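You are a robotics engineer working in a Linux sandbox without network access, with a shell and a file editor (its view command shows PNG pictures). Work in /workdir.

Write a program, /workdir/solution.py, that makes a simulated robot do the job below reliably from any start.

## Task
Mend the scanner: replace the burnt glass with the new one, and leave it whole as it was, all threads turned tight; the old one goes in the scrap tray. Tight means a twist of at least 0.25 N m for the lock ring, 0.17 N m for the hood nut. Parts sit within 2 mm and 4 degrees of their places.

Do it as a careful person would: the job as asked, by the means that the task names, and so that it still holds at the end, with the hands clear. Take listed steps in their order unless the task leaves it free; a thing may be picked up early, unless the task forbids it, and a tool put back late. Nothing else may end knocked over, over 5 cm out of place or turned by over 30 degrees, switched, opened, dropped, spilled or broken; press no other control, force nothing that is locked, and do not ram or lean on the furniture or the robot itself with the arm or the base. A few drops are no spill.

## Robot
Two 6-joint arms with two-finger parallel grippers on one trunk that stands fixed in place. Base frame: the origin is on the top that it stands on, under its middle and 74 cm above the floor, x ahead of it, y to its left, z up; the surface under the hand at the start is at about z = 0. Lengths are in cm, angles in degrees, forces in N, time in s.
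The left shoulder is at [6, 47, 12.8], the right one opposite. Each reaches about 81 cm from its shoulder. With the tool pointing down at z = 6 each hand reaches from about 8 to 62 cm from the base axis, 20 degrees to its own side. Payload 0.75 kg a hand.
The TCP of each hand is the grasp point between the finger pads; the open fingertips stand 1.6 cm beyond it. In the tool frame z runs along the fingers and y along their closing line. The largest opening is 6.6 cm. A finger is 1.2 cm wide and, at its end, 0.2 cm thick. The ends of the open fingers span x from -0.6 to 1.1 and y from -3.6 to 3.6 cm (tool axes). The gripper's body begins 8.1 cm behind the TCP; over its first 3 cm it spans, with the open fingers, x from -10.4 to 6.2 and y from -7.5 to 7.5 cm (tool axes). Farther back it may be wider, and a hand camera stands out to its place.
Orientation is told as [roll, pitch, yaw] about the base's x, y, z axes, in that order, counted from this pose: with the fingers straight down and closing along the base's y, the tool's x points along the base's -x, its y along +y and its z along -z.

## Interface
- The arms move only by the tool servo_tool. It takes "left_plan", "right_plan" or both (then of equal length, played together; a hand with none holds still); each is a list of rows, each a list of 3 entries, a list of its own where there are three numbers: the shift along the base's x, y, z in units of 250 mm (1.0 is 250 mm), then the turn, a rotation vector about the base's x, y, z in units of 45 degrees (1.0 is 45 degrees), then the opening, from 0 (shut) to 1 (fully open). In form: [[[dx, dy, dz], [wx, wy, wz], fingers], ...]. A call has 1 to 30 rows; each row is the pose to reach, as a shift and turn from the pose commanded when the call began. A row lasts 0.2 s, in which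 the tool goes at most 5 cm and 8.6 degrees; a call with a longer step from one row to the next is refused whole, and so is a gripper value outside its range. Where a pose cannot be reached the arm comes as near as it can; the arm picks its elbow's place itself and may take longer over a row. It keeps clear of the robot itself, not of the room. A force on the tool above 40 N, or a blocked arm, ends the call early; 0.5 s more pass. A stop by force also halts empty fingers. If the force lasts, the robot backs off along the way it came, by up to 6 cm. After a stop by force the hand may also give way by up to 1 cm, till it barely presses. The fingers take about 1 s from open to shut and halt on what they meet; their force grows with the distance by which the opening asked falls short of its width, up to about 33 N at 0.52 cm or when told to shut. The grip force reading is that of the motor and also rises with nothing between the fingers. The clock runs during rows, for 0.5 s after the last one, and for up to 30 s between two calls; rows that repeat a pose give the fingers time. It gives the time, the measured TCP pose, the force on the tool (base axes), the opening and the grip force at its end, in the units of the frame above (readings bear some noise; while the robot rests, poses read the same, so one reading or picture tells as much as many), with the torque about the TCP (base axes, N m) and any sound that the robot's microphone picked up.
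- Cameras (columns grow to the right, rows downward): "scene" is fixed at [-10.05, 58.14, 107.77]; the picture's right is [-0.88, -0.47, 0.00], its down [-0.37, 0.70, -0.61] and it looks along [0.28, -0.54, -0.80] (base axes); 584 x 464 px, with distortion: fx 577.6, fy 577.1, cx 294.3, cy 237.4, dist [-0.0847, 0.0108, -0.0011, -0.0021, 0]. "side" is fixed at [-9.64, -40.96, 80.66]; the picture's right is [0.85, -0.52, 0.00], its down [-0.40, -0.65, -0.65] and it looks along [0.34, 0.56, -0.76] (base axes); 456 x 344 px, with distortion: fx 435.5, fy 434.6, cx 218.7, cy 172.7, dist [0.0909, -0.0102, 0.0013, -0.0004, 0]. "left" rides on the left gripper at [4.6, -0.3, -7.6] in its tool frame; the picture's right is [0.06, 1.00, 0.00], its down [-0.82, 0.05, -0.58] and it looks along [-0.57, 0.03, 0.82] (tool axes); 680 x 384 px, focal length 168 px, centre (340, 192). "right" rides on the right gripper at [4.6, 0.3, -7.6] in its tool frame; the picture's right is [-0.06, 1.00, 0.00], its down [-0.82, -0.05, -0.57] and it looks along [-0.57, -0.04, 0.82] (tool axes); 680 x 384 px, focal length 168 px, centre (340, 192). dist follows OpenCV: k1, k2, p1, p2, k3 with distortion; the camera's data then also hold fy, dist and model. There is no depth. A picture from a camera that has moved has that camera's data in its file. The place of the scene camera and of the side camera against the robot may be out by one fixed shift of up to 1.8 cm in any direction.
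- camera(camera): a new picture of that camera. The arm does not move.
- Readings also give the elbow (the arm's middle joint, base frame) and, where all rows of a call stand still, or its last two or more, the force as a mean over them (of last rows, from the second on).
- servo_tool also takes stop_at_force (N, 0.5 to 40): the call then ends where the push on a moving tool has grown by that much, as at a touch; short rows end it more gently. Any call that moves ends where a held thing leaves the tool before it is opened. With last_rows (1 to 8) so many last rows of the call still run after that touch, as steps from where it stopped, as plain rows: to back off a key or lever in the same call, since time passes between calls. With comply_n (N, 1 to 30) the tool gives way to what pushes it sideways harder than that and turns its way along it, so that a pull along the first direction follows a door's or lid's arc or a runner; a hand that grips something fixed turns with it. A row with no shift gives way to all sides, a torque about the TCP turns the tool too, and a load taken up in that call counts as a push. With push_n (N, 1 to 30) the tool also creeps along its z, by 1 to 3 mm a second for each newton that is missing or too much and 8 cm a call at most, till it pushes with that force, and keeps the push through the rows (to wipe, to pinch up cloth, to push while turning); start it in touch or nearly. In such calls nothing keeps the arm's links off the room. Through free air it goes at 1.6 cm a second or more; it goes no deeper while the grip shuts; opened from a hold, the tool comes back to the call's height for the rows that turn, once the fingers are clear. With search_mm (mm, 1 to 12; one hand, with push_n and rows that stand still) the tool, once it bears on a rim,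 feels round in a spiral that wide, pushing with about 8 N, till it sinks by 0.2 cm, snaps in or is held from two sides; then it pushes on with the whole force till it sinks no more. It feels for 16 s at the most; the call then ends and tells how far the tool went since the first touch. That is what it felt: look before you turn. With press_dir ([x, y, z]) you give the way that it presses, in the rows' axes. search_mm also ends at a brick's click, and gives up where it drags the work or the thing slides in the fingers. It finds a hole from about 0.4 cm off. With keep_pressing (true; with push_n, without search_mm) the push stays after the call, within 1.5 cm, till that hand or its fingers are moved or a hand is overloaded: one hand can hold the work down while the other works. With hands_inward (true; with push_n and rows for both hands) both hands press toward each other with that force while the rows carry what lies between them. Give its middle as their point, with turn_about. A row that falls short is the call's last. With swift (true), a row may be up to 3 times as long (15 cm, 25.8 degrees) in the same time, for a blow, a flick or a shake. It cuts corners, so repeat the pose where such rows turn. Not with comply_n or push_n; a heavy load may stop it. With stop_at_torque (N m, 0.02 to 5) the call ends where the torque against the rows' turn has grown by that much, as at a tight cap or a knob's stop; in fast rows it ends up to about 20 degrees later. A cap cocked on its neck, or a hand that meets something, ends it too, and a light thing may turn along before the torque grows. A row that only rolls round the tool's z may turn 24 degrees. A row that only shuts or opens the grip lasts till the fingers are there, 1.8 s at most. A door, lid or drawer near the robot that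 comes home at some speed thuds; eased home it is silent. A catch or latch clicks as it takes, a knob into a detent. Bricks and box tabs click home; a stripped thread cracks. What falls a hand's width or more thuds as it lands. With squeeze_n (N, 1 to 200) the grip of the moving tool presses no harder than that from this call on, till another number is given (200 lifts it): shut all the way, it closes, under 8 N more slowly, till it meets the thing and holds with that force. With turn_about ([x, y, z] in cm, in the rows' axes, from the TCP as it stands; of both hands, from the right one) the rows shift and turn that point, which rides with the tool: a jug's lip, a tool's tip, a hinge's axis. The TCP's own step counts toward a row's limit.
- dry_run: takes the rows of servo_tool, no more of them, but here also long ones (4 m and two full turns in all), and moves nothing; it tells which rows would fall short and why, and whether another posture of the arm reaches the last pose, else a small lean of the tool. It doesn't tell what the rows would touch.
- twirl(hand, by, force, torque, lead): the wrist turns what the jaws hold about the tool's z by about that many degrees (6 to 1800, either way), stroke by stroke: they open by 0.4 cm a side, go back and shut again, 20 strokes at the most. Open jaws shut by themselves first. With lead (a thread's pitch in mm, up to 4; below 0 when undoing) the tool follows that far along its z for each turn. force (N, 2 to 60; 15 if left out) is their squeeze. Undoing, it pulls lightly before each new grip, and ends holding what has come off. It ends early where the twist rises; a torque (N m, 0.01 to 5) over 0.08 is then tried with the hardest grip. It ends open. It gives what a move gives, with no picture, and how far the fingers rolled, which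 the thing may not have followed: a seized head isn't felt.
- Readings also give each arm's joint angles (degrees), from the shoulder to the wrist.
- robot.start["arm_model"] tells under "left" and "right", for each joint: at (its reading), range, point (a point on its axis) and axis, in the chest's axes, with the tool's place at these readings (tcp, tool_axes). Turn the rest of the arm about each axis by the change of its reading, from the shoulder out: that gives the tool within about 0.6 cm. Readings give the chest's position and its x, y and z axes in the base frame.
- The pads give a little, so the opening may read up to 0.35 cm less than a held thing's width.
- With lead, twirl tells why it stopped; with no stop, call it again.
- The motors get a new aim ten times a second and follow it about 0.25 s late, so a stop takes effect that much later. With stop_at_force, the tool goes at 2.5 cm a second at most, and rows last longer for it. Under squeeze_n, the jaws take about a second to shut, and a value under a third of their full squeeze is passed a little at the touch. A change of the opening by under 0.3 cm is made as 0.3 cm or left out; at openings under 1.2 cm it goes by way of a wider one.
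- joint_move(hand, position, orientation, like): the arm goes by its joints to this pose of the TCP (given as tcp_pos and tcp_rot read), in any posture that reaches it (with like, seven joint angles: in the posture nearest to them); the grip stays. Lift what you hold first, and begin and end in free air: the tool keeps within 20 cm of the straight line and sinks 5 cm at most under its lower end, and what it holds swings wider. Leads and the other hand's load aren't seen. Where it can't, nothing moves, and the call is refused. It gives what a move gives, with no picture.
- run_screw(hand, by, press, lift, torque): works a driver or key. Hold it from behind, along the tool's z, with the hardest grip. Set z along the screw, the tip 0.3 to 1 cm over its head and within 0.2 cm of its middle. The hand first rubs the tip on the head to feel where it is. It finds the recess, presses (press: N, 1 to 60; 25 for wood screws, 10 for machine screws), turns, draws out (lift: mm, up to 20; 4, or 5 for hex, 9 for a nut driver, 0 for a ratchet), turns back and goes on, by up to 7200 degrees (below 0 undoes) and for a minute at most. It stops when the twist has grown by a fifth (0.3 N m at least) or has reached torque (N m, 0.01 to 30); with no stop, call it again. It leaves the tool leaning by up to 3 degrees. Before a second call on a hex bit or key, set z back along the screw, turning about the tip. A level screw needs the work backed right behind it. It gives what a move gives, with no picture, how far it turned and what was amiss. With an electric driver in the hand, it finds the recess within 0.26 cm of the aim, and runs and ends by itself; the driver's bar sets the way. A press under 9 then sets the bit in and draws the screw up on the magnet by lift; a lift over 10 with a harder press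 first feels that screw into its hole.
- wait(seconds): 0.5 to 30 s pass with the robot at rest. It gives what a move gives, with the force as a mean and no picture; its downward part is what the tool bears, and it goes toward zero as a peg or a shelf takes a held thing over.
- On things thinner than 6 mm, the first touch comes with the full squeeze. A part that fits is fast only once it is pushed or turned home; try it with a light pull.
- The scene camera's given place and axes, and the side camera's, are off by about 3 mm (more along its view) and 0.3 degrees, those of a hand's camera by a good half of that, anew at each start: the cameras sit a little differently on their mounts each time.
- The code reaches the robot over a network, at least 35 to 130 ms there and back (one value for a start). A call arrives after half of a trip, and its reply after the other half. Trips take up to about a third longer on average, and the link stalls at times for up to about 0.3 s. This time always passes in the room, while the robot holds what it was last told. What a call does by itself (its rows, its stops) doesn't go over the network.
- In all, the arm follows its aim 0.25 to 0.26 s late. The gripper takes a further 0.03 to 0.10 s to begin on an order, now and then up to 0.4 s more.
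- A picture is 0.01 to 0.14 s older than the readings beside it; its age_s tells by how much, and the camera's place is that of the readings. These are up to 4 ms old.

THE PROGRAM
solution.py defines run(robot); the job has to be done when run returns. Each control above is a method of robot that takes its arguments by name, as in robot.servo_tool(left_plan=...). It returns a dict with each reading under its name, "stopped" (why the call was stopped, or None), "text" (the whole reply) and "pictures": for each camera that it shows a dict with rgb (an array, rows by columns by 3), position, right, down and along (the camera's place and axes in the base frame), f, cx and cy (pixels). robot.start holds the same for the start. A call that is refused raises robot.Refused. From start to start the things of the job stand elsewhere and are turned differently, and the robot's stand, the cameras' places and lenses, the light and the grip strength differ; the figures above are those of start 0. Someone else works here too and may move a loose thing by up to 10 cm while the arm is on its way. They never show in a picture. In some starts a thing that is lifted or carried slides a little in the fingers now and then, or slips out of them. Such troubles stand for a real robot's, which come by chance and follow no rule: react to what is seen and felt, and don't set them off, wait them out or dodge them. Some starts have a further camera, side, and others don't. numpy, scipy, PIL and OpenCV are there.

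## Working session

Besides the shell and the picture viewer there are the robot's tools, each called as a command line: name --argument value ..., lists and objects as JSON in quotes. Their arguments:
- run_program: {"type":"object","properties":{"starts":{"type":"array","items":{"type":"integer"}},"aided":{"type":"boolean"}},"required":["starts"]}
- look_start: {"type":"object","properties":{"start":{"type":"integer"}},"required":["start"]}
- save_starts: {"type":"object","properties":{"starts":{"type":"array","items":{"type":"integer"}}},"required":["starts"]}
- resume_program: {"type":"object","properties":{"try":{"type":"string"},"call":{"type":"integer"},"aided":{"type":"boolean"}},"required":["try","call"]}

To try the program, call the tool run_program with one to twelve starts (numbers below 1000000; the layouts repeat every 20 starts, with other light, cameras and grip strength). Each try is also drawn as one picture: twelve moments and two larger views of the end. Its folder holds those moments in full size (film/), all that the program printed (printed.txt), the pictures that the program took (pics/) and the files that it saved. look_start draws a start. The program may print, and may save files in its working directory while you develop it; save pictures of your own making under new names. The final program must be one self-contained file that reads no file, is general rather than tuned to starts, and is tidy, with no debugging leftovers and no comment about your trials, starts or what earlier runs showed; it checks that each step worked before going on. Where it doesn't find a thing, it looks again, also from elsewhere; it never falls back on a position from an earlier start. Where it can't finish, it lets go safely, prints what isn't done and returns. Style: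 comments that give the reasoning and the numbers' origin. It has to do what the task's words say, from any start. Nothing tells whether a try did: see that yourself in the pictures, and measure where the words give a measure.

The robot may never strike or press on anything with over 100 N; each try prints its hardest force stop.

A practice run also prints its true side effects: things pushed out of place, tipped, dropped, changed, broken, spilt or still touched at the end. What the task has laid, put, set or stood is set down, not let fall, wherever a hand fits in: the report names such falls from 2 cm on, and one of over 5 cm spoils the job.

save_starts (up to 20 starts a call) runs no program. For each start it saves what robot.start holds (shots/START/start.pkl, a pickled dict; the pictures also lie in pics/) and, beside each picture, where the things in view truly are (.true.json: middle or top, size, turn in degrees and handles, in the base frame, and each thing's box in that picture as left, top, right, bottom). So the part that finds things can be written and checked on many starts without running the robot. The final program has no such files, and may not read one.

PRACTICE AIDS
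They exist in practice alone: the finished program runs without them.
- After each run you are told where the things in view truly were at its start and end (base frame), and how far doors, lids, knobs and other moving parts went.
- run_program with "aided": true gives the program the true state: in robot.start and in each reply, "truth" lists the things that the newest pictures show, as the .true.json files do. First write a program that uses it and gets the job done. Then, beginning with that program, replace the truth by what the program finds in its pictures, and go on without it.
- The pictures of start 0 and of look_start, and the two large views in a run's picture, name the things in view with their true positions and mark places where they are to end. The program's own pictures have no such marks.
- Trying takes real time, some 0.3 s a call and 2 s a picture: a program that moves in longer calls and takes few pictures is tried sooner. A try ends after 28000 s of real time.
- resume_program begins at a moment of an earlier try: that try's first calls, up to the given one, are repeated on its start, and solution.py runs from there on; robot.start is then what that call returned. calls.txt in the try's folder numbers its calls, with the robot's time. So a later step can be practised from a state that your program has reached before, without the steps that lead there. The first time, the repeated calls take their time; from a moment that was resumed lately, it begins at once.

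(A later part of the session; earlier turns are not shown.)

View /workdir/tmp/m.png

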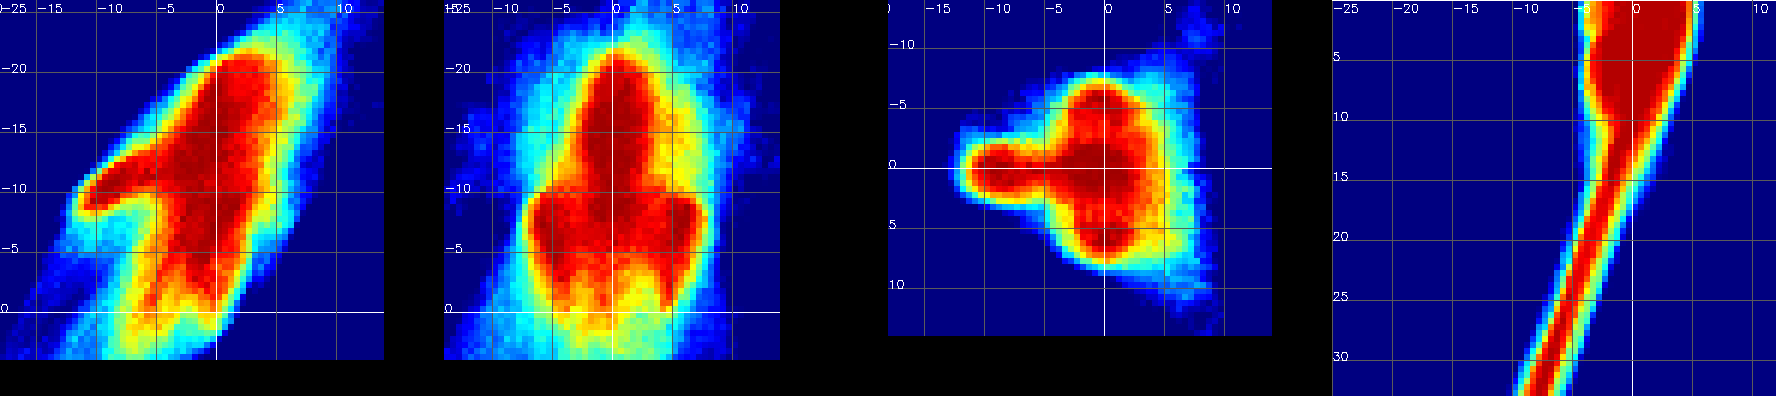

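```bash
cd /workdir; ls; ls src runs; wc -l src/*; cat src/a_geom.py src/b_view.py
```

```text
ba0.py
build.sh
e1.py
exp_base.py
fing.py
kin.py
lg.sh
mont.py
pics
runs
shots
solution.py
src
start0
t1.py
t2.py
t3.py
t4.py
t5.py
tmp
v0.py
runs:
002_start0
003_start0
003_start4
004_start0
005_start0
006_start0
007_start15
007_start4
007_start8
008_start0
009_start0
010_start0
011_start0
012_start0
013_start0

src:
a_geom.py
b_view.py
c_arm.py
d_survey.py
dev.py
e2.py
e3.py
e4.py
e5.py
e_parts.py
xx.txt
   94 src/a_geom.py
  146 src/b_view.py
  155 src/c_arm.py
  103 src/d_survey.py
   49 src/dev.py
   59 src/e2.py
   35 src/e3.py
   66 src/e4.py
   86 src/e5.py
  158 src/e_parts.py
   68 src/xx.txt
 1019 total
import cv2
import numpy as np
from scipy.spatial.transform import Rotation

# Lengths are in cm and angles in degrees throughout.

# The scanner, in its own frame: origin on the table under the lens, y along the
# line of the two studs.  Sizes were measured in hand-camera pictures.
PLATE_X, PLATE_Y, PLATE_Z = 4.5, 8.75, 6.2   # half sizes and height of the black top
PLATE_THICK = 0.6
STUD_Y = 7.0

# The gripper, in the tool frame (from the robot's data sheet).
FULL_OPEN = 6.6
TIP = 1.6                                    # the fingertips stand this far beyond the TCP
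DOWN = np.diag([-1.0, 1.0, -1.0])            # tool axes at roll = pitch = yaw = 0
UP = np.array([0.0, 0.0, 1.0])


class Trouble(Exception):
    """A step did not work out."""


def rot(vector):
    return cv2.Rodrigues(np.radians(np.asarray(vector, float)))[0]


def rotvec(matrix):
    return Rotation.from_matrix(matrix).as_rotvec(degrees=True)


def spin(yaw):
    return rot([0.0, 0.0, yaw])


def wrap(angle, period=360.0):
    return (angle + period / 2) % period - period / 2


def yaw_of(axes):
    """Heading of a tool that points about straight down."""
    return np.degrees(np.arctan2(-axes[0, 1], axes[1, 1]))


def length(vector):
    return float(np.linalg.norm(vector))


def circle(centre, radius, count=24):
    angle = np.arange(count) * 2 * np.pi / count
    return np.asarray(centre, float) + radius * np.c_[np.cos(angle), np.sin(angle), 0 * angle]


class Chain:
    """Kinematics of one arm, from the model that the robot gives."""

    REAL = [0, 1, 3, 4, 5, 6]                # the third of the seven readings is no joint

    def __init__(self, model, chest, chest_axes):
        to_base = np.array(chest_axes).T
        self.at = np.array(model["at"])[self.REAL]
        self.limits = np.array(model["range"])[self.REAL]
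        self.points = np.array(model["point"])[self.REAL] @ to_base.T + chest
        axes = np.array(model["axis"])[self.REAL] @ to_base.T
        self.axes = axes / np.linalg.norm(axes, axis=1)[:, None]
        self.tcp = to_base @ model["tcp"] + chest
        self.tool = Rotation.from_matrix(to_base @ np.array(model["tool_axes"]).T).as_matrix()
        self.shoulder = self.points[1]

    def forward(self, q):
        """TCP, tool axes and the Jacobian (cm and degrees per degree) at joint angles q."""
        turn, shift, axes, points = np.eye(3), np.zeros(3), [], []
        for axis, point, angle in zip(self.axes, self.points, q - self.at):
            axes.append(turn @ axis)
            points.append(turn @ point + shift)
            step = rot(axis * angle)
            shift = shift + turn @ (point - step @ point)
            turn = turn @ step
        tcp, axes = turn @ self.tcp + shift, np.array(axes)
        jacobian = np.vstack([np.radians(np.cross(axes, tcp - np.array(points))).T, axes.T])
        return tcp, turn @ self.tool, jacobian

    def inverse(self, tcp, axes, q):
        """Joint angles near q for a pose, or None where the arm is too short."""
        q = np.array(q, float)
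        for _ in range(40):
            now, now_axes, jacobian = self.forward(q)
            error = np.r_[tcp - now, rotvec(axes @ now_axes.T)]
            if np.abs(error).max() < 1e-3:
                return q
            step = np.linalg.lstsq(jacobian, error, rcond=None)[0]
            q += step * min(1.0, 25.0 / np.abs(step).max())
            q[2] = max(q[2], 3.0)            # never through the stretched elbow
        return None


class View:
    """A picture and the pose of its camera (columns of `axes`: right, down, along)."""

    def __init__(self, picture, position=None, axes=None):
        self.rgb = picture["rgb"].astype(np.float32)
        self.position = np.array(picture["position"]) if position is None else position
        self.axes = np.array([picture[k] for k in ("right", "down", "along")]).T if axes is None else axes
        self.focal = np.array([picture["f"], picture.get("fy", picture["f"])])
        self.centre = np.array([picture["cx"], picture["cy"]]) - 0.5   # pixel middles are whole numbers
        self.dist = picture.get("dist")
        self.hidden = np.zeros(self.rgb.shape[:2], np.uint8)           # what the fingers and their load cover

    def project(self, points):
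        local = (points - self.position) @ self.axes
        xy = local[..., :2] / np.maximum(local[..., 2:], 1e-3)
        if self.dist is not None:
            k1, k2, p1, p2, k3 = self.dist
            x, y = np.moveaxis(np.clip(xy, -1.2, 1.2), -1, 0)         # the lens model holds in the picture only
            r2 = x * x + y * y
            gain = 1 + r2 * (k1 + r2 * (k2 + r2 * k3))
            xy = np.stack([x * gain + 2 * p1 * x * y + p2 * (r2 + 2 * x * x),
                           y * gain + p1 * (r2 + 2 * y * y) + 2 * p2 * x * y], -1)
        return xy * self.focal + self.centre

    def outward(self, points, tangents):
        """Pixels of points on an outline, and the unit normals to the left of their tangents."""
        pixels = self.project(points)
        along = self.project(points + 0.01 * tangents) - pixels
        along /= np.linalg.norm(along, axis=-1, keepdims=True)
        return pixels, np.stack([along[..., 1], -along[..., 0]], -1)

    def cover(self, mask, points):
        """Mark the convex outline of some points in a mask."""
        pixels = np.clip(self.project(points), -4000, 4000)
        cv2.fillConvexPoly(mask, cv2.convexHull(np.round(pixels).astype(np.int32)), 1)


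def sample(image, pixels, outside=None):
    """Image values at fractional pixels; the last axis of the result is the channel."""
    flat = pixels.reshape(-1, pixels.shape[-2], 2).astype(np.float32)
    border = cv2.BORDER_REPLICATE if outside is None else cv2.BORDER_CONSTANT
    values = cv2.remap(image, flat, None, cv2.INTER_LINEAR, borderMode=border, borderValue=(outside or 0,) * 4)
    return values.reshape(*pixels.shape[:-1], -1)


STEP = 0.25                                   # profiles across an edge are read every quarter pixel


def profiles(image, pixels, normals, reach):
    """Offsets within reach, and the image one pixel inside and outside of each."""
    offsets = np.arange(-reach - 1, reach + 1 + STEP / 2, STEP)
    values = sample(image, pixels[:, None] + normals[:, None] * offsets[:, None])
    span = int(1 / STEP)
    return offsets[span:-span], values[:, :-2 * span], values[:, 2 * span:]


def dark_edge(view, pixels, normals, reach):
    """Offsets, the colour step at each, and how well it fits the border of something black."""
    offsets, inner, outer = profiles(view.rgb, pixels, normals, reach)
    step = np.linalg.norm(outer - inner, axis=2) * (outer.max(2) > inner.max(2))
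    return offsets, step, np.minimum(step / (inner.max(2) + 25), 0.8)


def peaks(offsets, step, guess):
    """Middle and height of the step that lies within a pixel of each guess."""
    near = np.abs(offsets - guess[:, None]) <= 1.0
    top = (step * near).argmax(1)
    height = step[np.arange(len(step)), top]
    weight = np.clip(step - 0.6 * height[:, None], 0, None) * (np.abs(offsets - offsets[top][:, None]) <= 1.5)
    return (weight * offsets).sum(1) / (weight.sum(1) + 1e-9), height


def straight_edge(view, pixels, normals, reach):
    """How far the two ends of a straight dark edge lie from the predicted pixels, or None."""
    offsets, step, fit = dark_edge(view, pixels, normals, reach + 2)
    place = np.linalg.norm(pixels - pixels[0], axis=1)
    mix = np.c_[1 - place / place[-1], place / place[-1]]
    # Try all lines in reach, so that glints and clutter at single points count for little.
    ends = np.arange(-reach, reach + 0.01, 0.5)
    lines = np.stack(np.meshgrid(ends, ends), -1).reshape(-1, 2)
    lines = lines[np.abs(lines[:, 0] - lines[:, 1]) <= 1 + 0.15 * place[-1]]
    index = np.round((lines @ mix.T - offsets[0]) / STEP).astype(int)
    score = fit[np.arange(len(fit)), index].mean(1) * (1 - 0.15 * (lines ** 2).mean(1) / reach ** 2)
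    line = lines[score.argmax()]
    found, height = peaks(offsets, step, mix @ line)
    for _ in range(4):
        weight = np.minimum(height / 20, 1) ** 2 / (1 + ((found - mix @ line) / 0.35) ** 2)
        line = np.linalg.solve(mix.T @ (mix * weight[:, None]) + 1e-3 * np.eye(2), mix.T @ (found * weight) + 1e-3 * line)
    if weight.mean() < 0.35 or score.max() < 0.12:
        return None
    return line, weight.sum()


# Outline of a finger in the tool frame, with y counted from its pad: the two corners
# of the tip, then a point farther back on the camera's side and on the far side.
FINGER = np.array([[0.883, 0.026, 1.642], [-0.119, 0.006, 1.590], [1.569, 1.871, -2.0], [-2.125, 0.560, -4.0]])


def finger_outline(side, width):
    return (FINGER + [0, width / 2, 0]) * [1, side, 1]


def camera_mount(picture, hand, width):
    """Place and axes of a hand camera in the tool frame.

    The camera sits up to 3 mm off its drawing, so its place is fitted to the outline
    of the fingers.  Its turn is off by 0.2 degrees only, and is left as drawn."""
    s = 1 if hand == "left" else -1
    axes = Rotation.from_matrix(np.array([[s * 0.0597, 0.9982, 0.0002], [-0.8166, s * 0.0488, -0.5751],
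                                          [-0.5741, s * 0.0343, 0.8181]]).T).as_matrix()
    drawn = np.array([4.647, -s * 0.283, -7.594])
    view = View(picture, drawn.copy(), axes)
    edges = []
    for side in (-1, 1):
        near, far, back, far_back = finger_outline(side, width)
        for a, b, first, last in ((near, far, 0.2, 0.8), (back, near, 0.4, 0.93), (far, far_back, 0.05, 0.8)):
            edges.append((a + np.linspace(first, last, 14)[:, None] * (b - a), side * (a - b)))
    for reach in (8, 4, 2):
        rows, wanted = list(np.eye(3) / 0.15), list((drawn - view.position) / 0.15)
        for points, tangent in edges:
            pixels, normals = view.outward(points, tangent)
            edge = straight_edge(view, pixels, normals, reach)
            for end, offset in zip((0, -1), edge[0] if edge else ()):
                moved = view.project(points[end] - 1e-3 * np.eye(3)) - pixels[end]
                rows.append(moved @ normals[end] / 1e-3 / 0.3)
                wanted.append(offset / 0.3)
        rows, wanted, weight = np.array(rows), np.array(wanted), np.ones(len(rows))
        for _ in range(5):
            shift = np.linalg.lstsq(rows * weight[:, None], wanted * weight, rcond=None)[0]
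            weight[3:] = 1 / np.sqrt(1 + (rows @ shift - wanted)[3:] ** 2)
        view.position = view.position + shift
    return (view.position, axes) if weight[3:].sum() > 6 else None


def finger_mask(picture, mount, width):
    """The part of a hand's picture that its fingers cover: all below their upper outlines."""
    view = View(picture, *mount)
    for side in (-1, 1):
        near, far, back, far_back = view.project(finger_outline(side, width))
        knuckle = near + 2.2 * (back - near)
        outline = [far + 4 * (far_back - far), far, near, knuckle, knuckle + [side * 60, -8],
                   knuckle + [side * 600, 20], knuckle + [side * 600, 900]]
        cv2.fillPoly(view.hidden, [np.round(outline).astype(np.int32)], 1)
    return view.hidden
```

```bash
cd /workdir; cat src/c_arm.py src/d_survey.py
```

```text
class Arm:
    """One arm.  It keeps its command in joint angles and makes up for the joints' friction."""

    # A moving joint trails its command by about this much (low ends of measured values,
    # since too much would overshoot).
    FRICTION = np.array([0.22, 0.6, 0.33, 0.1, 0.08, 0.3])

    def __init__(self, robot, hand, survey):
        self.robot, self.hand, self.survey = robot, hand, survey
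        start = robot.start
        self.chain = Chain(start["arm_model"][hand], np.array(start["chest position"]), start["chest axes"])
        self.mount = None
        self.opening = start[hand + "_gripper_width"]
        self.load = np.zeros(6)               # the share of the command that friction is holding back
        self.q = None
        self.note(start)
        self.command = self.chain.inverse(self.read_tcp, spin(round(yaw_of(self.read_axes) / 5) * 5) @ DOWN, self.q)
        self.sag = self.command - self.q

    def note(self, reply):
        get = lambda name: np.array(reply[f"{self.hand}_{name}"])
        self.read_tcp = get("tcp_pos")
        self.read_axes = Rotation.from_euler("xyz", get("tcp_rot"), degrees=True).as_matrix() @ DOWN
        self.force, self.torque = get("wrist_force"), get("wrist_torque")
        self.width = float(get("gripper_width"))
        before, q = self.q, get("joint angles")[Chain.REAL]
        # The pose is read more finely than the joint angles.
        fine = self.chain.inverse(self.read_tcp, self.read_axes, q)
        self.q = q if fine is None else fine
        if before is not None:
            self.survey.moved(self.hand, self.q - before)

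    def pose(self):
        """True TCP and tool axes, as far as the pictures have told."""
        return self.chain.forward(self.q + self.survey.offsets(self.hand))[:2]

    def look(self):
        picture = self.robot.camera(camera=self.hand)["pictures"][self.hand]
        if self.mount is None:
            self.mount = camera_mount(picture, self.hand, self.width)
        if self.mount is None:
            raise Trouble(f"the {self.hand} camera does not show its fingers")
        tcp, axes = self.pose()
        view = View(picture, tcp + axes @ self.mount[0], axes @ self.mount[1])
        view.hidden = finger_mask(picture, self.mount, self.width)
        return view

    def send(self, commands, openings=None, **options):
        """Play joint commands, one a row."""
        openings = [self.opening] * len(commands) if openings is None else openings
        for first in range(0, len(commands), 30):
            tcp, axes, _ = self.chain.forward(self.command)
            rows = []
            for command, opening in zip(commands[first:first + 30], openings[first:first + 30]):
                to, to_axes, _ = self.chain.forward(command)
                rows.append([list((to - tcp) / 25), list(rotvec(to_axes @ axes.T) / 45), min(opening / FULL_OPEN, 1.0)])
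                self.load = np.clip(self.load + command - self.command, -self.FRICTION, self.FRICTION)
                self.command, self.opening = np.array(command), opening
            reply = self.robot.servo_tool(**{self.hand + "_plan": rows}, **options)
            self.note(reply)
            if reply["stopped"]:
                raise Trouble(reply["stopped"])
        return reply

    def follow(self, path, opening=None, free=True):
        """Go through joint angles (as read), leading each joint by its friction.

        In free air, what is left of the gap to the command is the arm's sag."""
        commands, load = [], self.load
        before = self.q if free else self.command - self.sag - load
        travel = np.abs(path[-1] - before)[:5].max()
        for q in path:
            moving = np.abs(q - before) > 0.02
            load = np.where(moving, np.sign(q - before) * self.FRICTION, load)
            before = np.where(moving, q, before)
            commands.append(q + self.sag + load)
        commands.append(commands[-1])
        self.send(commands, None if opening is None else [opening] * len(commands))
        if free:
            self.sag += min(0.6 + 0.02 * travel, 1.0) * (self.command - self.q - self.load - self.sag)

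    def joints_for(self, tcp, axes, near=None):
        """Joint angles (as read) that truly give a pose, or None."""
        offsets = self.survey.offsets(self.hand)
        q = self.chain.inverse(tcp, axes, (self.q if near is None else near) + offsets)
        return None if q is None else q - offsets

    def roll_for(self, tcp, yaw):
        """The wrist's roll at a heading: the shoulder's pan takes the rest."""
        away = np.asarray(tcp)[:2] - self.chain.shoulder[:2]
        return wrap(yaw - np.degrees(np.arctan2(away[1], away[0]))) * self.roll_sense

    @property
    def roll_sense(self):
        return np.sign(self.chain.axes[5, 2])

    def move(self, tcp, axes, opening=None, speed=4.0, free=True):
        """Go straight to a pose, starting and ending gently, the way round that the wrist allows."""
        now, now_axes = self.pose()
        turn = (self.roll_for(tcp, yaw_of(axes)) - self.roll_for(now, yaw_of(now_axes))) * self.roll_sense
        turn += wrap(yaw_of(axes) - yaw_of(now_axes) - turn)
        lean = rotvec(axes @ (spin(turn) @ now_axes).T)
        count = int(np.ceil(1.5 * max(length(tcp - now) / speed, (abs(turn) + length(lean)) / 7.0, 0.6)))
        path = [self.q]
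        for t in np.arange(1, count + 1) / count:
            t = t * t * (3 - 2 * t)
            path.append(self.joints_for(now + t * (tcp - now), rot(t * lean) @ spin(t * turn) @ now_axes, path[-1]))
            if path[-1] is None:
                raise Trouble(f"the {self.hand} arm is too short")
        self.follow(path[1:], opening, free)

    def settle(self, point, axes, tip=np.zeros(3), within=0.06, height=0.25, lean=1.0, tries=6):
        """Bring a point of the tool (`tip`) to a place, with the tool's axes about as given.

        The big joints stick and then jump by a millimetre, so the last correction is left
        to the wrist, at the price of a slight lean."""
        scale = 1 / np.array([within, within, height, lean, lean, 0.8])
        for _ in range(tries):
            tcp, now_axes, jacobian = self.chain.forward(self.q + self.survey.offsets(self.hand))
            lever = now_axes @ tip
            jacobian[:3] += np.radians(np.cross(jacobian[3:].T, lever)).T
            error = np.r_[point - tcp - lever, rotvec(axes @ now_axes.T)] * scale
            if np.abs(error).max() < 1:
                return True
            for joints in ([3, 4, 5], [0, 3, 4, 5], [1, 2, 3, 4, 5], [0, 1, 2, 3, 4, 5]):
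                effect = jacobian[:, joints] * scale[:, None]
                stress = np.array([5, 5, 1, 1, 1, 1])
                step = np.zeros(6)
                step[joints] = np.linalg.lstsq(effect * stress[:, None], error * stress, rcond=None)[0]
                if np.abs(error - effect @ step[joints]).max() < 0.8:
                    break
            self.follow([self.q + step])
        return False

    def grip(self, opening, **options):
        self.send([self.command] * 2, [opening] * 2, **options)

    def relax(self):
        """Take all push out of the command; friction keeps the arm where it is."""
        self.send([self.q + self.sag])
        self.load = np.zeros(6)

    def rise(self, height):
        """The change of the joints that lifts the tool by a little."""
        return np.linalg.solve(self.chain.forward(self.q + self.survey.offsets(self.hand))[2], [0, 0, height, 0, 0, 0])

    def stroke(self, angle, rise=0.0, opening=None, pace=23.0):
        """Roll the wrist, counter-clockwise from above for a positive angle, while rising."""
        change = self.rise(rise)
        change[5] += angle * self.roll_sense
        count = int(np.ceil(abs(angle) / pace))
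        commands = [self.command] * (opening is not None) + [self.command + change * k / count for k in range(1, count + 1)]
        self.send(commands, None if opening is None else [opening] * len(commands))


class Survey:
    """A Kalman filter for the scanner's place and the errors of the joint readings.

    The scanner is screwed to the table and its black top is a sharp rectangle.  Each
    picture of it tells where the hand truly is; a fixed offset in each joint carries
    that over to other poses."""

    def __init__(self):
        self.state = np.zeros(15)             # scanner x, y, yaw; six offsets left; six right
        joints = [1.0, 1.0, 1.0, 2.5, 2.5, 2.0]
        self.cov = np.diag(np.array([2.0, 2.0, 4.0] + joints + joints) ** 2)

    def span(self, hand):
        return slice(3, 9) if hand == "left" else slice(9, 15)

    def offsets(self, hand):
        return self.state[self.span(hand)]

    def moved(self, hand, change):
        """Play in the gears and the sag of the links let the offsets wander as the arm moves."""
        change = np.abs(change)
        wander = np.array([0.04, 0.04, 0.04, 0.15, 0.15, 0.15]) ** 2 * (np.minimum(change, 1.0) + change.max() / 40)
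        span = self.span(hand)
        self.cov[span, span] += np.diag(wander)

    @property
    def yaw(self):
        return self.state[2]

    def place(self, points):
        """Points of the scanner's frame in the base frame."""
        return np.asarray(points, float) @ spin(self.yaw).T + [self.state[0], self.state[1], 0.0]

    def aim(self, view, arm, state):
        """Set a view's camera pose, in the scanner's frame, for a state."""
        tcp, axes, _ = arm.chain.forward(arm.q + state[self.span(arm.hand)])
        back = spin(-state[2])
        view.position = back @ (tcp + axes @ arm.mount[0] - [state[0], state[1], 0.0])
        view.axes = back @ axes @ arm.mount[1]

    @staticmethod
    def plate_edges(view, solids):
        """The stretches of the top's four edges that a view (in the scanner's frame) shows."""
        hidden = view.hidden.copy()
        for solid in solids:
            view.cover(hidden, solid)
        hidden = cv2.dilate(hidden, np.ones((7, 7), np.uint8)).astype(np.float32)
        hidden[:4] = hidden[-4:] = hidden[:, :4] = hidden[:, -4:] = 1
        corners = np.array([[-1, -1, 1], [1, -1, 1], [1, 1, 1], [-1, 1, 1]]) * [PLATE_X, PLATE_Y, PLATE_Z]
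        for a, b in zip(corners, np.roll(corners, -1, 0)):
            tangent = (b - a) / length(b - a)
            points = a + np.arange(0.3, length(b - a) - 0.29, 0.2)[:, None] * tangent
            beyond = (view.position - a) @ np.cross(tangent, UP)
            if beyond > 0:                    # seen from outside, the black ends at the plate's lower edge
                points = points - PLATE_THICK * UP
            points = points[sample(hidden, view.project(points))[:, 0] == 0]
            # A side wall that shows as a mere sliver blurs into the edge.
            if len(points) >= 8:
                yield points, -tangent, 1.0 if -0.4 < beyond < 1.2 else 0.2

    def update(self, view, arm, solids, reaches=(5, 2)):
        """Correct the state from a hand's view.  `solids` are what stands on the plate.

        Gives the number of edges that agreed; the view gets its corrected pose."""
        state, used = self.state.copy(), [0, 1, 2, *range(15)[self.span(arm.hand)]]
        cov, agreed = self.cov, 0
        for reach in reaches:
            self.aim(view, arm, state)
            ends, targets, normals, noise = [], [], [], []
            for points, tangent, blur in self.plate_edges(view, solids):
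                pixels, normal = view.outward(points, tangent)
                edge = straight_edge(view, pixels, normal, reach)
                for end, offset in zip((0, -1), edge[0] if edge else ()):
                    ends.append(points[end])
                    targets.append(pixels[end] + offset * normal[end])
                    normals.append(normal[end])
                    noise.append(np.hypot(blur, 0.8 / np.sqrt(edge[1])))
            if not ends:
                state, cov, agreed = self.state, self.cov, 0
                break
            ends, noise = np.array(ends), np.array(noise)

            def misfit(trial):
                self.aim(view, arm, trial)
                return ((targets - view.project(ends)) * normals).sum(1)

            spread = noise
            for _ in range(3):
                error, slope = misfit(state), np.zeros((len(ends), 15))
                for k in used:
                    slope[:, k] = (error - misfit(state + 1e-3 * np.eye(15)[k])) / 1e-3
                gain = self.cov @ slope.T @ np.linalg.inv(slope @ self.cov @ slope.T + np.diag(spread ** 2))
                state = self.state + gain @ (error + slope @ (state - self.state))
                cov = self.cov - gain @ slope @ self.cov
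                error = misfit(state)
                spread = noise * np.sqrt(1 + (error / noise / 2) ** 4)   # a false edge loses its say
            agreed = int((np.abs(error) < 2.5 * noise).reshape(-1, 2).all(1).sum())
        self.state, self.cov = state, (cov + cov.T) / 2
        tcp, axes = arm.pose()
        view.position, view.axes = tcp + axes @ arm.mount[0], axes @ arm.mount[1]
        return agreed
```

```bash
cd /workdir; cat src/e_parts.py src/dev.py; cat build.sh lg.sh
```

```text
HUES = {"brass": 45.0, "red": 5.0, "blue": 214.0}


def ramp(value, low, high):
    return np.clip((value - low) / (high - low), 0, 1)


def paint(rgb, colour):
    """How much each pixel looks like a colour, from 0 to 1."""
    rgb = np.ascontiguousarray(rgb, np.float32)
    hue, saturation, value = np.moveaxis(cv2.cvtColor(rgb, cv2.COLOR_RGB2HSV), -1, 0)
    if colour in HUES:
        off = np.abs(wrap(hue - HUES[colour]))
        return ramp(off, 26, 14) * ramp(saturation * value / (value + 8), 0.28, 0.45)
    # The table's green exceeds its red and blue by a fifth; the light's cast is under a twentieth.
    green = (rgb[..., 1] - (rgb[..., 0] + rgb[..., 2]) / 2) / (value + 8)
    table = ramp(green, 0.07, 0.13) * ramp(np.abs(hue - 120), 60, 45)
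    if colour == "table":
        return table
    light = np.median(value[table > 0.9]) if (table > 0.9).any() else np.median(value)
    if colour == "black":
        return ramp(value / light, 0.62, 0.42) * ramp(green, 0.16, 0.10)
    return ramp(green, 0.13, 0.07) * ramp(saturation, 0.35, 0.22) * ramp(value / light, 0.5, 0.75)   # silver


def rim(radius, z, y=0.0):
    return circle([0.0, y, z], radius, int(16 + 20 * radius))


def hull_rim(points, spacing=0.3):
    """Evenly spaced points round the convex outline of some points at one height."""
    corners = points[cv2.convexHull(points[:, :2].astype(np.float32), returnPoints=False)[:, 0]]
    corners = np.vstack([corners, corners[:1]])
    run = np.r_[0, np.cumsum(np.linalg.norm(np.diff(corners, axis=0), axis=1))]
    return np.stack([np.interp(np.arange(0, run[-1], spacing), run, column) for column in corners.T], 1)


def depth_outside(pixels, others):
    """How far pixels lie outside of the convex outline of others (below 0: inside)."""
    hull = cv2.convexHull(others.astype(np.float32))[:, 0]
    edges = np.roll(hull, -1, 0) - hull
    normals = np.c_[edges[:, 1], -edges[:, 0]] / (np.linalg.norm(edges, axis=1)[:, None] + 1e-9)
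    return (pixels @ normals.T - (hull * normals).sum(1)).max(1)


class Shape:
    """A part in its own frame, whose origin is the middle of its foot.

    It is made of convex bodies, each given by its rims, and has a bore from the top."""

    def __init__(self, colour, bodies, bore):
        self.colour, self.bodies, self.bore = colour, [np.vstack(rims) for rims in bodies], bore
        self.points = np.vstack(self.bodies)
        self.height = self.points[:, 2].max()
        top = self.points[self.points[:, 2] == self.height]
        self.radius = np.abs(top[:, 0]).max()                    # where the fingers take it
        self.reach = np.linalg.norm(self.points[:, :2], axis=1).max()
        clockwise = lambda points: np.roll(points, 1, 0) - np.roll(points, -1, 0)
        self.tangents = np.vstack([clockwise(points) for rims in bodies for points in rims])
        self.inner = rim(bore, self.height)
        self.inner_tangents = -clockwise(self.inner)

    def contour(self, view, foot, axes):
        """Points and tangents of the outline that a view shows, the near side of the bore included."""
        pixels = view.project(self.points @ axes.T + foot)
        seen = np.ones(len(pixels), bool)
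        for body in self.bodies:
            seen &= depth_outside(pixels, view.project(body @ axes.T + foot)) > -0.1
        eye = (view.position - foot) @ axes
        # A narrow bore is dark all round; a wide one shows its own wall on the far side.
        near = (((eye - self.inner) * self.inner)[:, :2].sum(1) > 0) | (self.bore < 0.5)
        return (np.vstack([self.points[seen], self.inner[near]]),
                np.vstack([self.tangents[seen], self.inner_tangents[near]]))

    def draw(self, view, foot, axes):
        """A mask of the pixels that have the part's colour."""
        mask, hole = np.zeros_like(view.hidden), np.zeros_like(view.hidden)
        for body in self.bodies:
            view.cover(mask, body @ axes.T + foot)
        view.cover(hole, (self.inner * [0.85, 0.85, 1]) @ axes.T + foot)
        return mask & ~hole

    def shift_in(self, view, colour, foot, axes, reach):
        """The shift in pixels, up to reach, that lays the part's picture on its colour best, and how well."""
        mask = self.draw(view, foot, axes)
        halo = cv2.dilate(mask, np.ones((11, 11), np.uint8)) & ~mask
        free = view.hidden == 0
        if (mask * free).sum() < 30:
            return np.zeros(2), 0.0
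        x, y, w, h = cv2.boundingRect(halo)
        window = lambda image: np.pad(image.astype(np.float32), reach)[y:y + h + 2 * reach, x:x + w + 2 * reach]
        share = lambda area: [cv2.matchTemplate(window(image), area[y:y + h, x:x + w].astype(np.float32), cv2.TM_CCORR)
                              for image in (colour * free, free)]
        (inside, inside_seen), (outside, outside_seen) = share(mask), share(halo)
        score = inside / (inside_seen + 0.1 * mask.sum()) - outside / (outside_seen + 0.1 * halo.sum())
        _, best, _, where = cv2.minMaxLoc(score)
        return np.array(where) - reach, best

    def fit(self, view, foot, axes, spread, frame=np.eye(3), search=0):
        """Fit the pose to the outline in a view.  Gives foot, axes and the share of the outline found.

        `spread` tells how far the guess may be off: three shifts of the top and three turns
        about it, along the axes of `frame`.  With `search`, it may be that many pixels off."""
        colour = paint(view.rgb, self.colour)
        hidden = cv2.dilate(view.hidden, np.ones((5, 5), np.uint8)).astype(np.float32)
        top, spread = foot + self.height * axes[:, 2], np.array(spread, float)

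        def pose(change):
            turned = rot(frame @ change[3:]) @ axes
            return top + frame @ change[:3] - self.height * turned[:, 2], turned

        def project(points, change):
            at, turned = pose(change)
            return view.project(points @ turned.T + at)

        change, found = np.zeros(6), 0.0
        for reach in ([0] if search else []) + [5, 3, 2, 1.5]:
            at, turned = pose(change)
            points, tangents = self.contour(view, at, turned)
            pixels, normals = view.outward(points @ turned.T + at, tangents @ turned.T)
            if reach:
                free = sample(hidden, pixels, outside=1)[:, 0] == 0
                if free.sum() < 12:
                    return foot, axes, 0.0
                points, pixels, normals = points[free], pixels[free], normals[free]
                offsets, inner, outer = profiles(view.rgb, pixels, normals, reach + 1)
                step = np.linalg.norm(outer - inner, axis=2)
                inside = profiles(colour, pixels - normals, normals, reach + 1)[1][..., 0]
                outside = profiles(colour, pixels + normals, normals, reach + 1)[2][..., 0]
                score = np.minimum(step / 25, 1) * inside * (1.25 - outside) * np.exp(-0.5 * (offsets / reach) ** 2)
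                offset, _ = peaks(offsets, step, offsets[score.argmax(1)])
                trust = np.minimum(score.max(1) / 0.6, 1)
            else:
                offset, trust = normals @ self.shift_in(view, colour, at, turned, search)[0], np.ones(len(points))
            target = pixels + offset[:, None] * normals
            for k in range(5):
                now = project(points, change)
                error = ((target - now) * normals).sum(1)
                slope = np.stack([((project(points, change + 1e-3 * unit) - now) * normals).sum(1) / 1e-3
                                  for unit in np.eye(6)], 1)
                agree = 1 / (1 + (error / (0.3 * reach if reach and k else 50)) ** 2)
                # Neighbouring points err together, so each counts as good to 1.5 pixels only.
                weight = trust ** 2 * agree / 1.5 ** 2
                change += np.linalg.solve(slope.T @ (slope * weight[:, None]) + np.diag(spread ** -2),
                                          slope.T @ (error * weight) - change / spread ** 2)
            found = float(np.mean(trust * (np.abs(error) < 1.0)))
        return *pose(change), found


# Radii and heights were fitted to outlines in hand-camera pictures.
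NUT = Shape("brass", [[rim(1.155, 2.8), rim(1.14, 1.8)], [rim(0.55, 1.8), rim(0.55, 0.0)]], 0.29)
GLASS = Shape("brass", [[rim(1.77, 1.5), rim(1.74, 0.0)]], 1.31)
SEAL = Shape("red", [[rim(2.06, 1.0), rim(2.06, 0.0)]], 1.28)
RING = Shape("blue", [[rim(2.6, 2.5), rim(2.65, 0.0)]], 1.42)
FLANGE = [hull_rim(np.vstack([rim(3.64, z), rim(1.21, z, STUD_Y), rim(1.21, z, -STUD_Y)])) for z in (0.0, 0.4)]
HOOD = Shape("silver", [FLANGE, [rim(3.2, 0.4), rim(3.25, 3.8), rim(2.1, 5.2)], [rim(2.1, 5.2), rim(2.03, 6.4)]], 1.75)


import pickle, time
class Rec:
    """development recorder"""
    def __init__(s,robot):
        s._r=robot;s.start=robot.start;s.Refused=robot.Refused;s.n=0;s.log=[];s.truth=robot.start.get('truth');s.f=open('log.txt','w');s.t=robot.start.get('t',0);s.last=robot.start
    def say(s,*a):
        print(s.n,*[np.round(x,2) if isinstance(x,(np.ndarray,float)) else x for x in a],file=s.f,flush=True)
    def __getattr__(s,name):
        def f(**k):
            r=getattr(s._r,name)(**k);s.n+=1
            if name=='camera': s.truth=r.get('truth')
            if 't' in r: s.t=r['t'];s.last=r
            ex=[l for l in r['text'].split('\n') if not l.startswith(('left','right','chest','t:','taken'))]
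            if ex and name!='dry_run': s.say('!!',name,ex)
            s.log.append((name,k,{a:b for a,b in r.items() if a not in('text','pictures')}))
            return r
        return f
    def tr(s,*names):
        return [(t['name'],t['centre'],t['yaw'],t['tilt']) for t in s.truth or [] if 'centre' in t and t['name'] in names]
def st(R,a,*tag):
    p,ax=a.pose();R.say(*tag,a.hand[0],p,Rotation.from_matrix(ax@DOWN).as_euler('xyz',degrees=True).round(1),'F',a.force,'T',a.torque[2],'w',a.width,'t',R.t)
def keep(R,a,v,tag,**k):
    cv2.imwrite(f'p{R.n:03d}_{tag}.png',v.rgb[...,::-1].astype(np.uint8))
    pickle.dump(dict(hand=a.hand,q=a.q,mount=a.mount,width=a.width,state=a.survey.state,cov=a.survey.cov,position=v.position,axes=v.axes,truth=R.truth,chain=a.chain.__dict__,**k),open(f'p{R.n:03d}_{tag}.pkl','wb'))
def run(robot):
    R=Rec(robot)
    try: exp(R)
    finally: pickle.dump(R.log,open('log.pkl','wb'))
def resume(R,run,call,start,ck):
    """rebuild the arms from an earlier try's log"""
    s=pickle.load(open(f'/workdir/shots/{start}/start.pkl','rb'));live=R.start;R.start=s
    S=Survey();arms={h:Arm(R,h,S) for h in('left','right')}
    logs=[]
    for r_,n_ in(run if isinstance(run,list) else [(run,call)]): logs+=pickle.load(open(f'/workdir/runs/{r_}/log.pkl','rb'))[:n_]
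    for name,k,r in logs:
        if name!='servo_tool':continue
        for h,A in arms.items():
            if h+'_plan' in k:
                tcp,ax,_=A.chain.forward(A.command);c=A.command
                for row in k[h+'_plan']: c=A.chain.inverse(tcp+np.array(row[0])*25,rot(np.array(row[1])*45)@ax,c)
                A.command=c;A.opening=row[2]*FULL_OPEN;A.note(r)
    for h,A in arms.items():
        A.mount=camera_mount(s['pictures'][h],h,s[h+'_gripper_width']);A.note(live)
    d=pickle.load(open(f'/workdir/runs/{ck}.pkl','rb'));S.state,S.cov=d['state'],d['cov']
    return S,arms['left'],arms['right']
def cyl(c,*rs):
    return np.vstack([circle([c[0],c[1],z],r) for r,z in rs])
cd /workdir; cat src/[a-z]_*.py src/dev.py src/$1 > solution.py; python3 -c "import solution"
R=${1:-$(ls -d runs/* | tail -1)}; cat $R/log.txt | cut -c1-260; tail -5 $R/printed.txt
```

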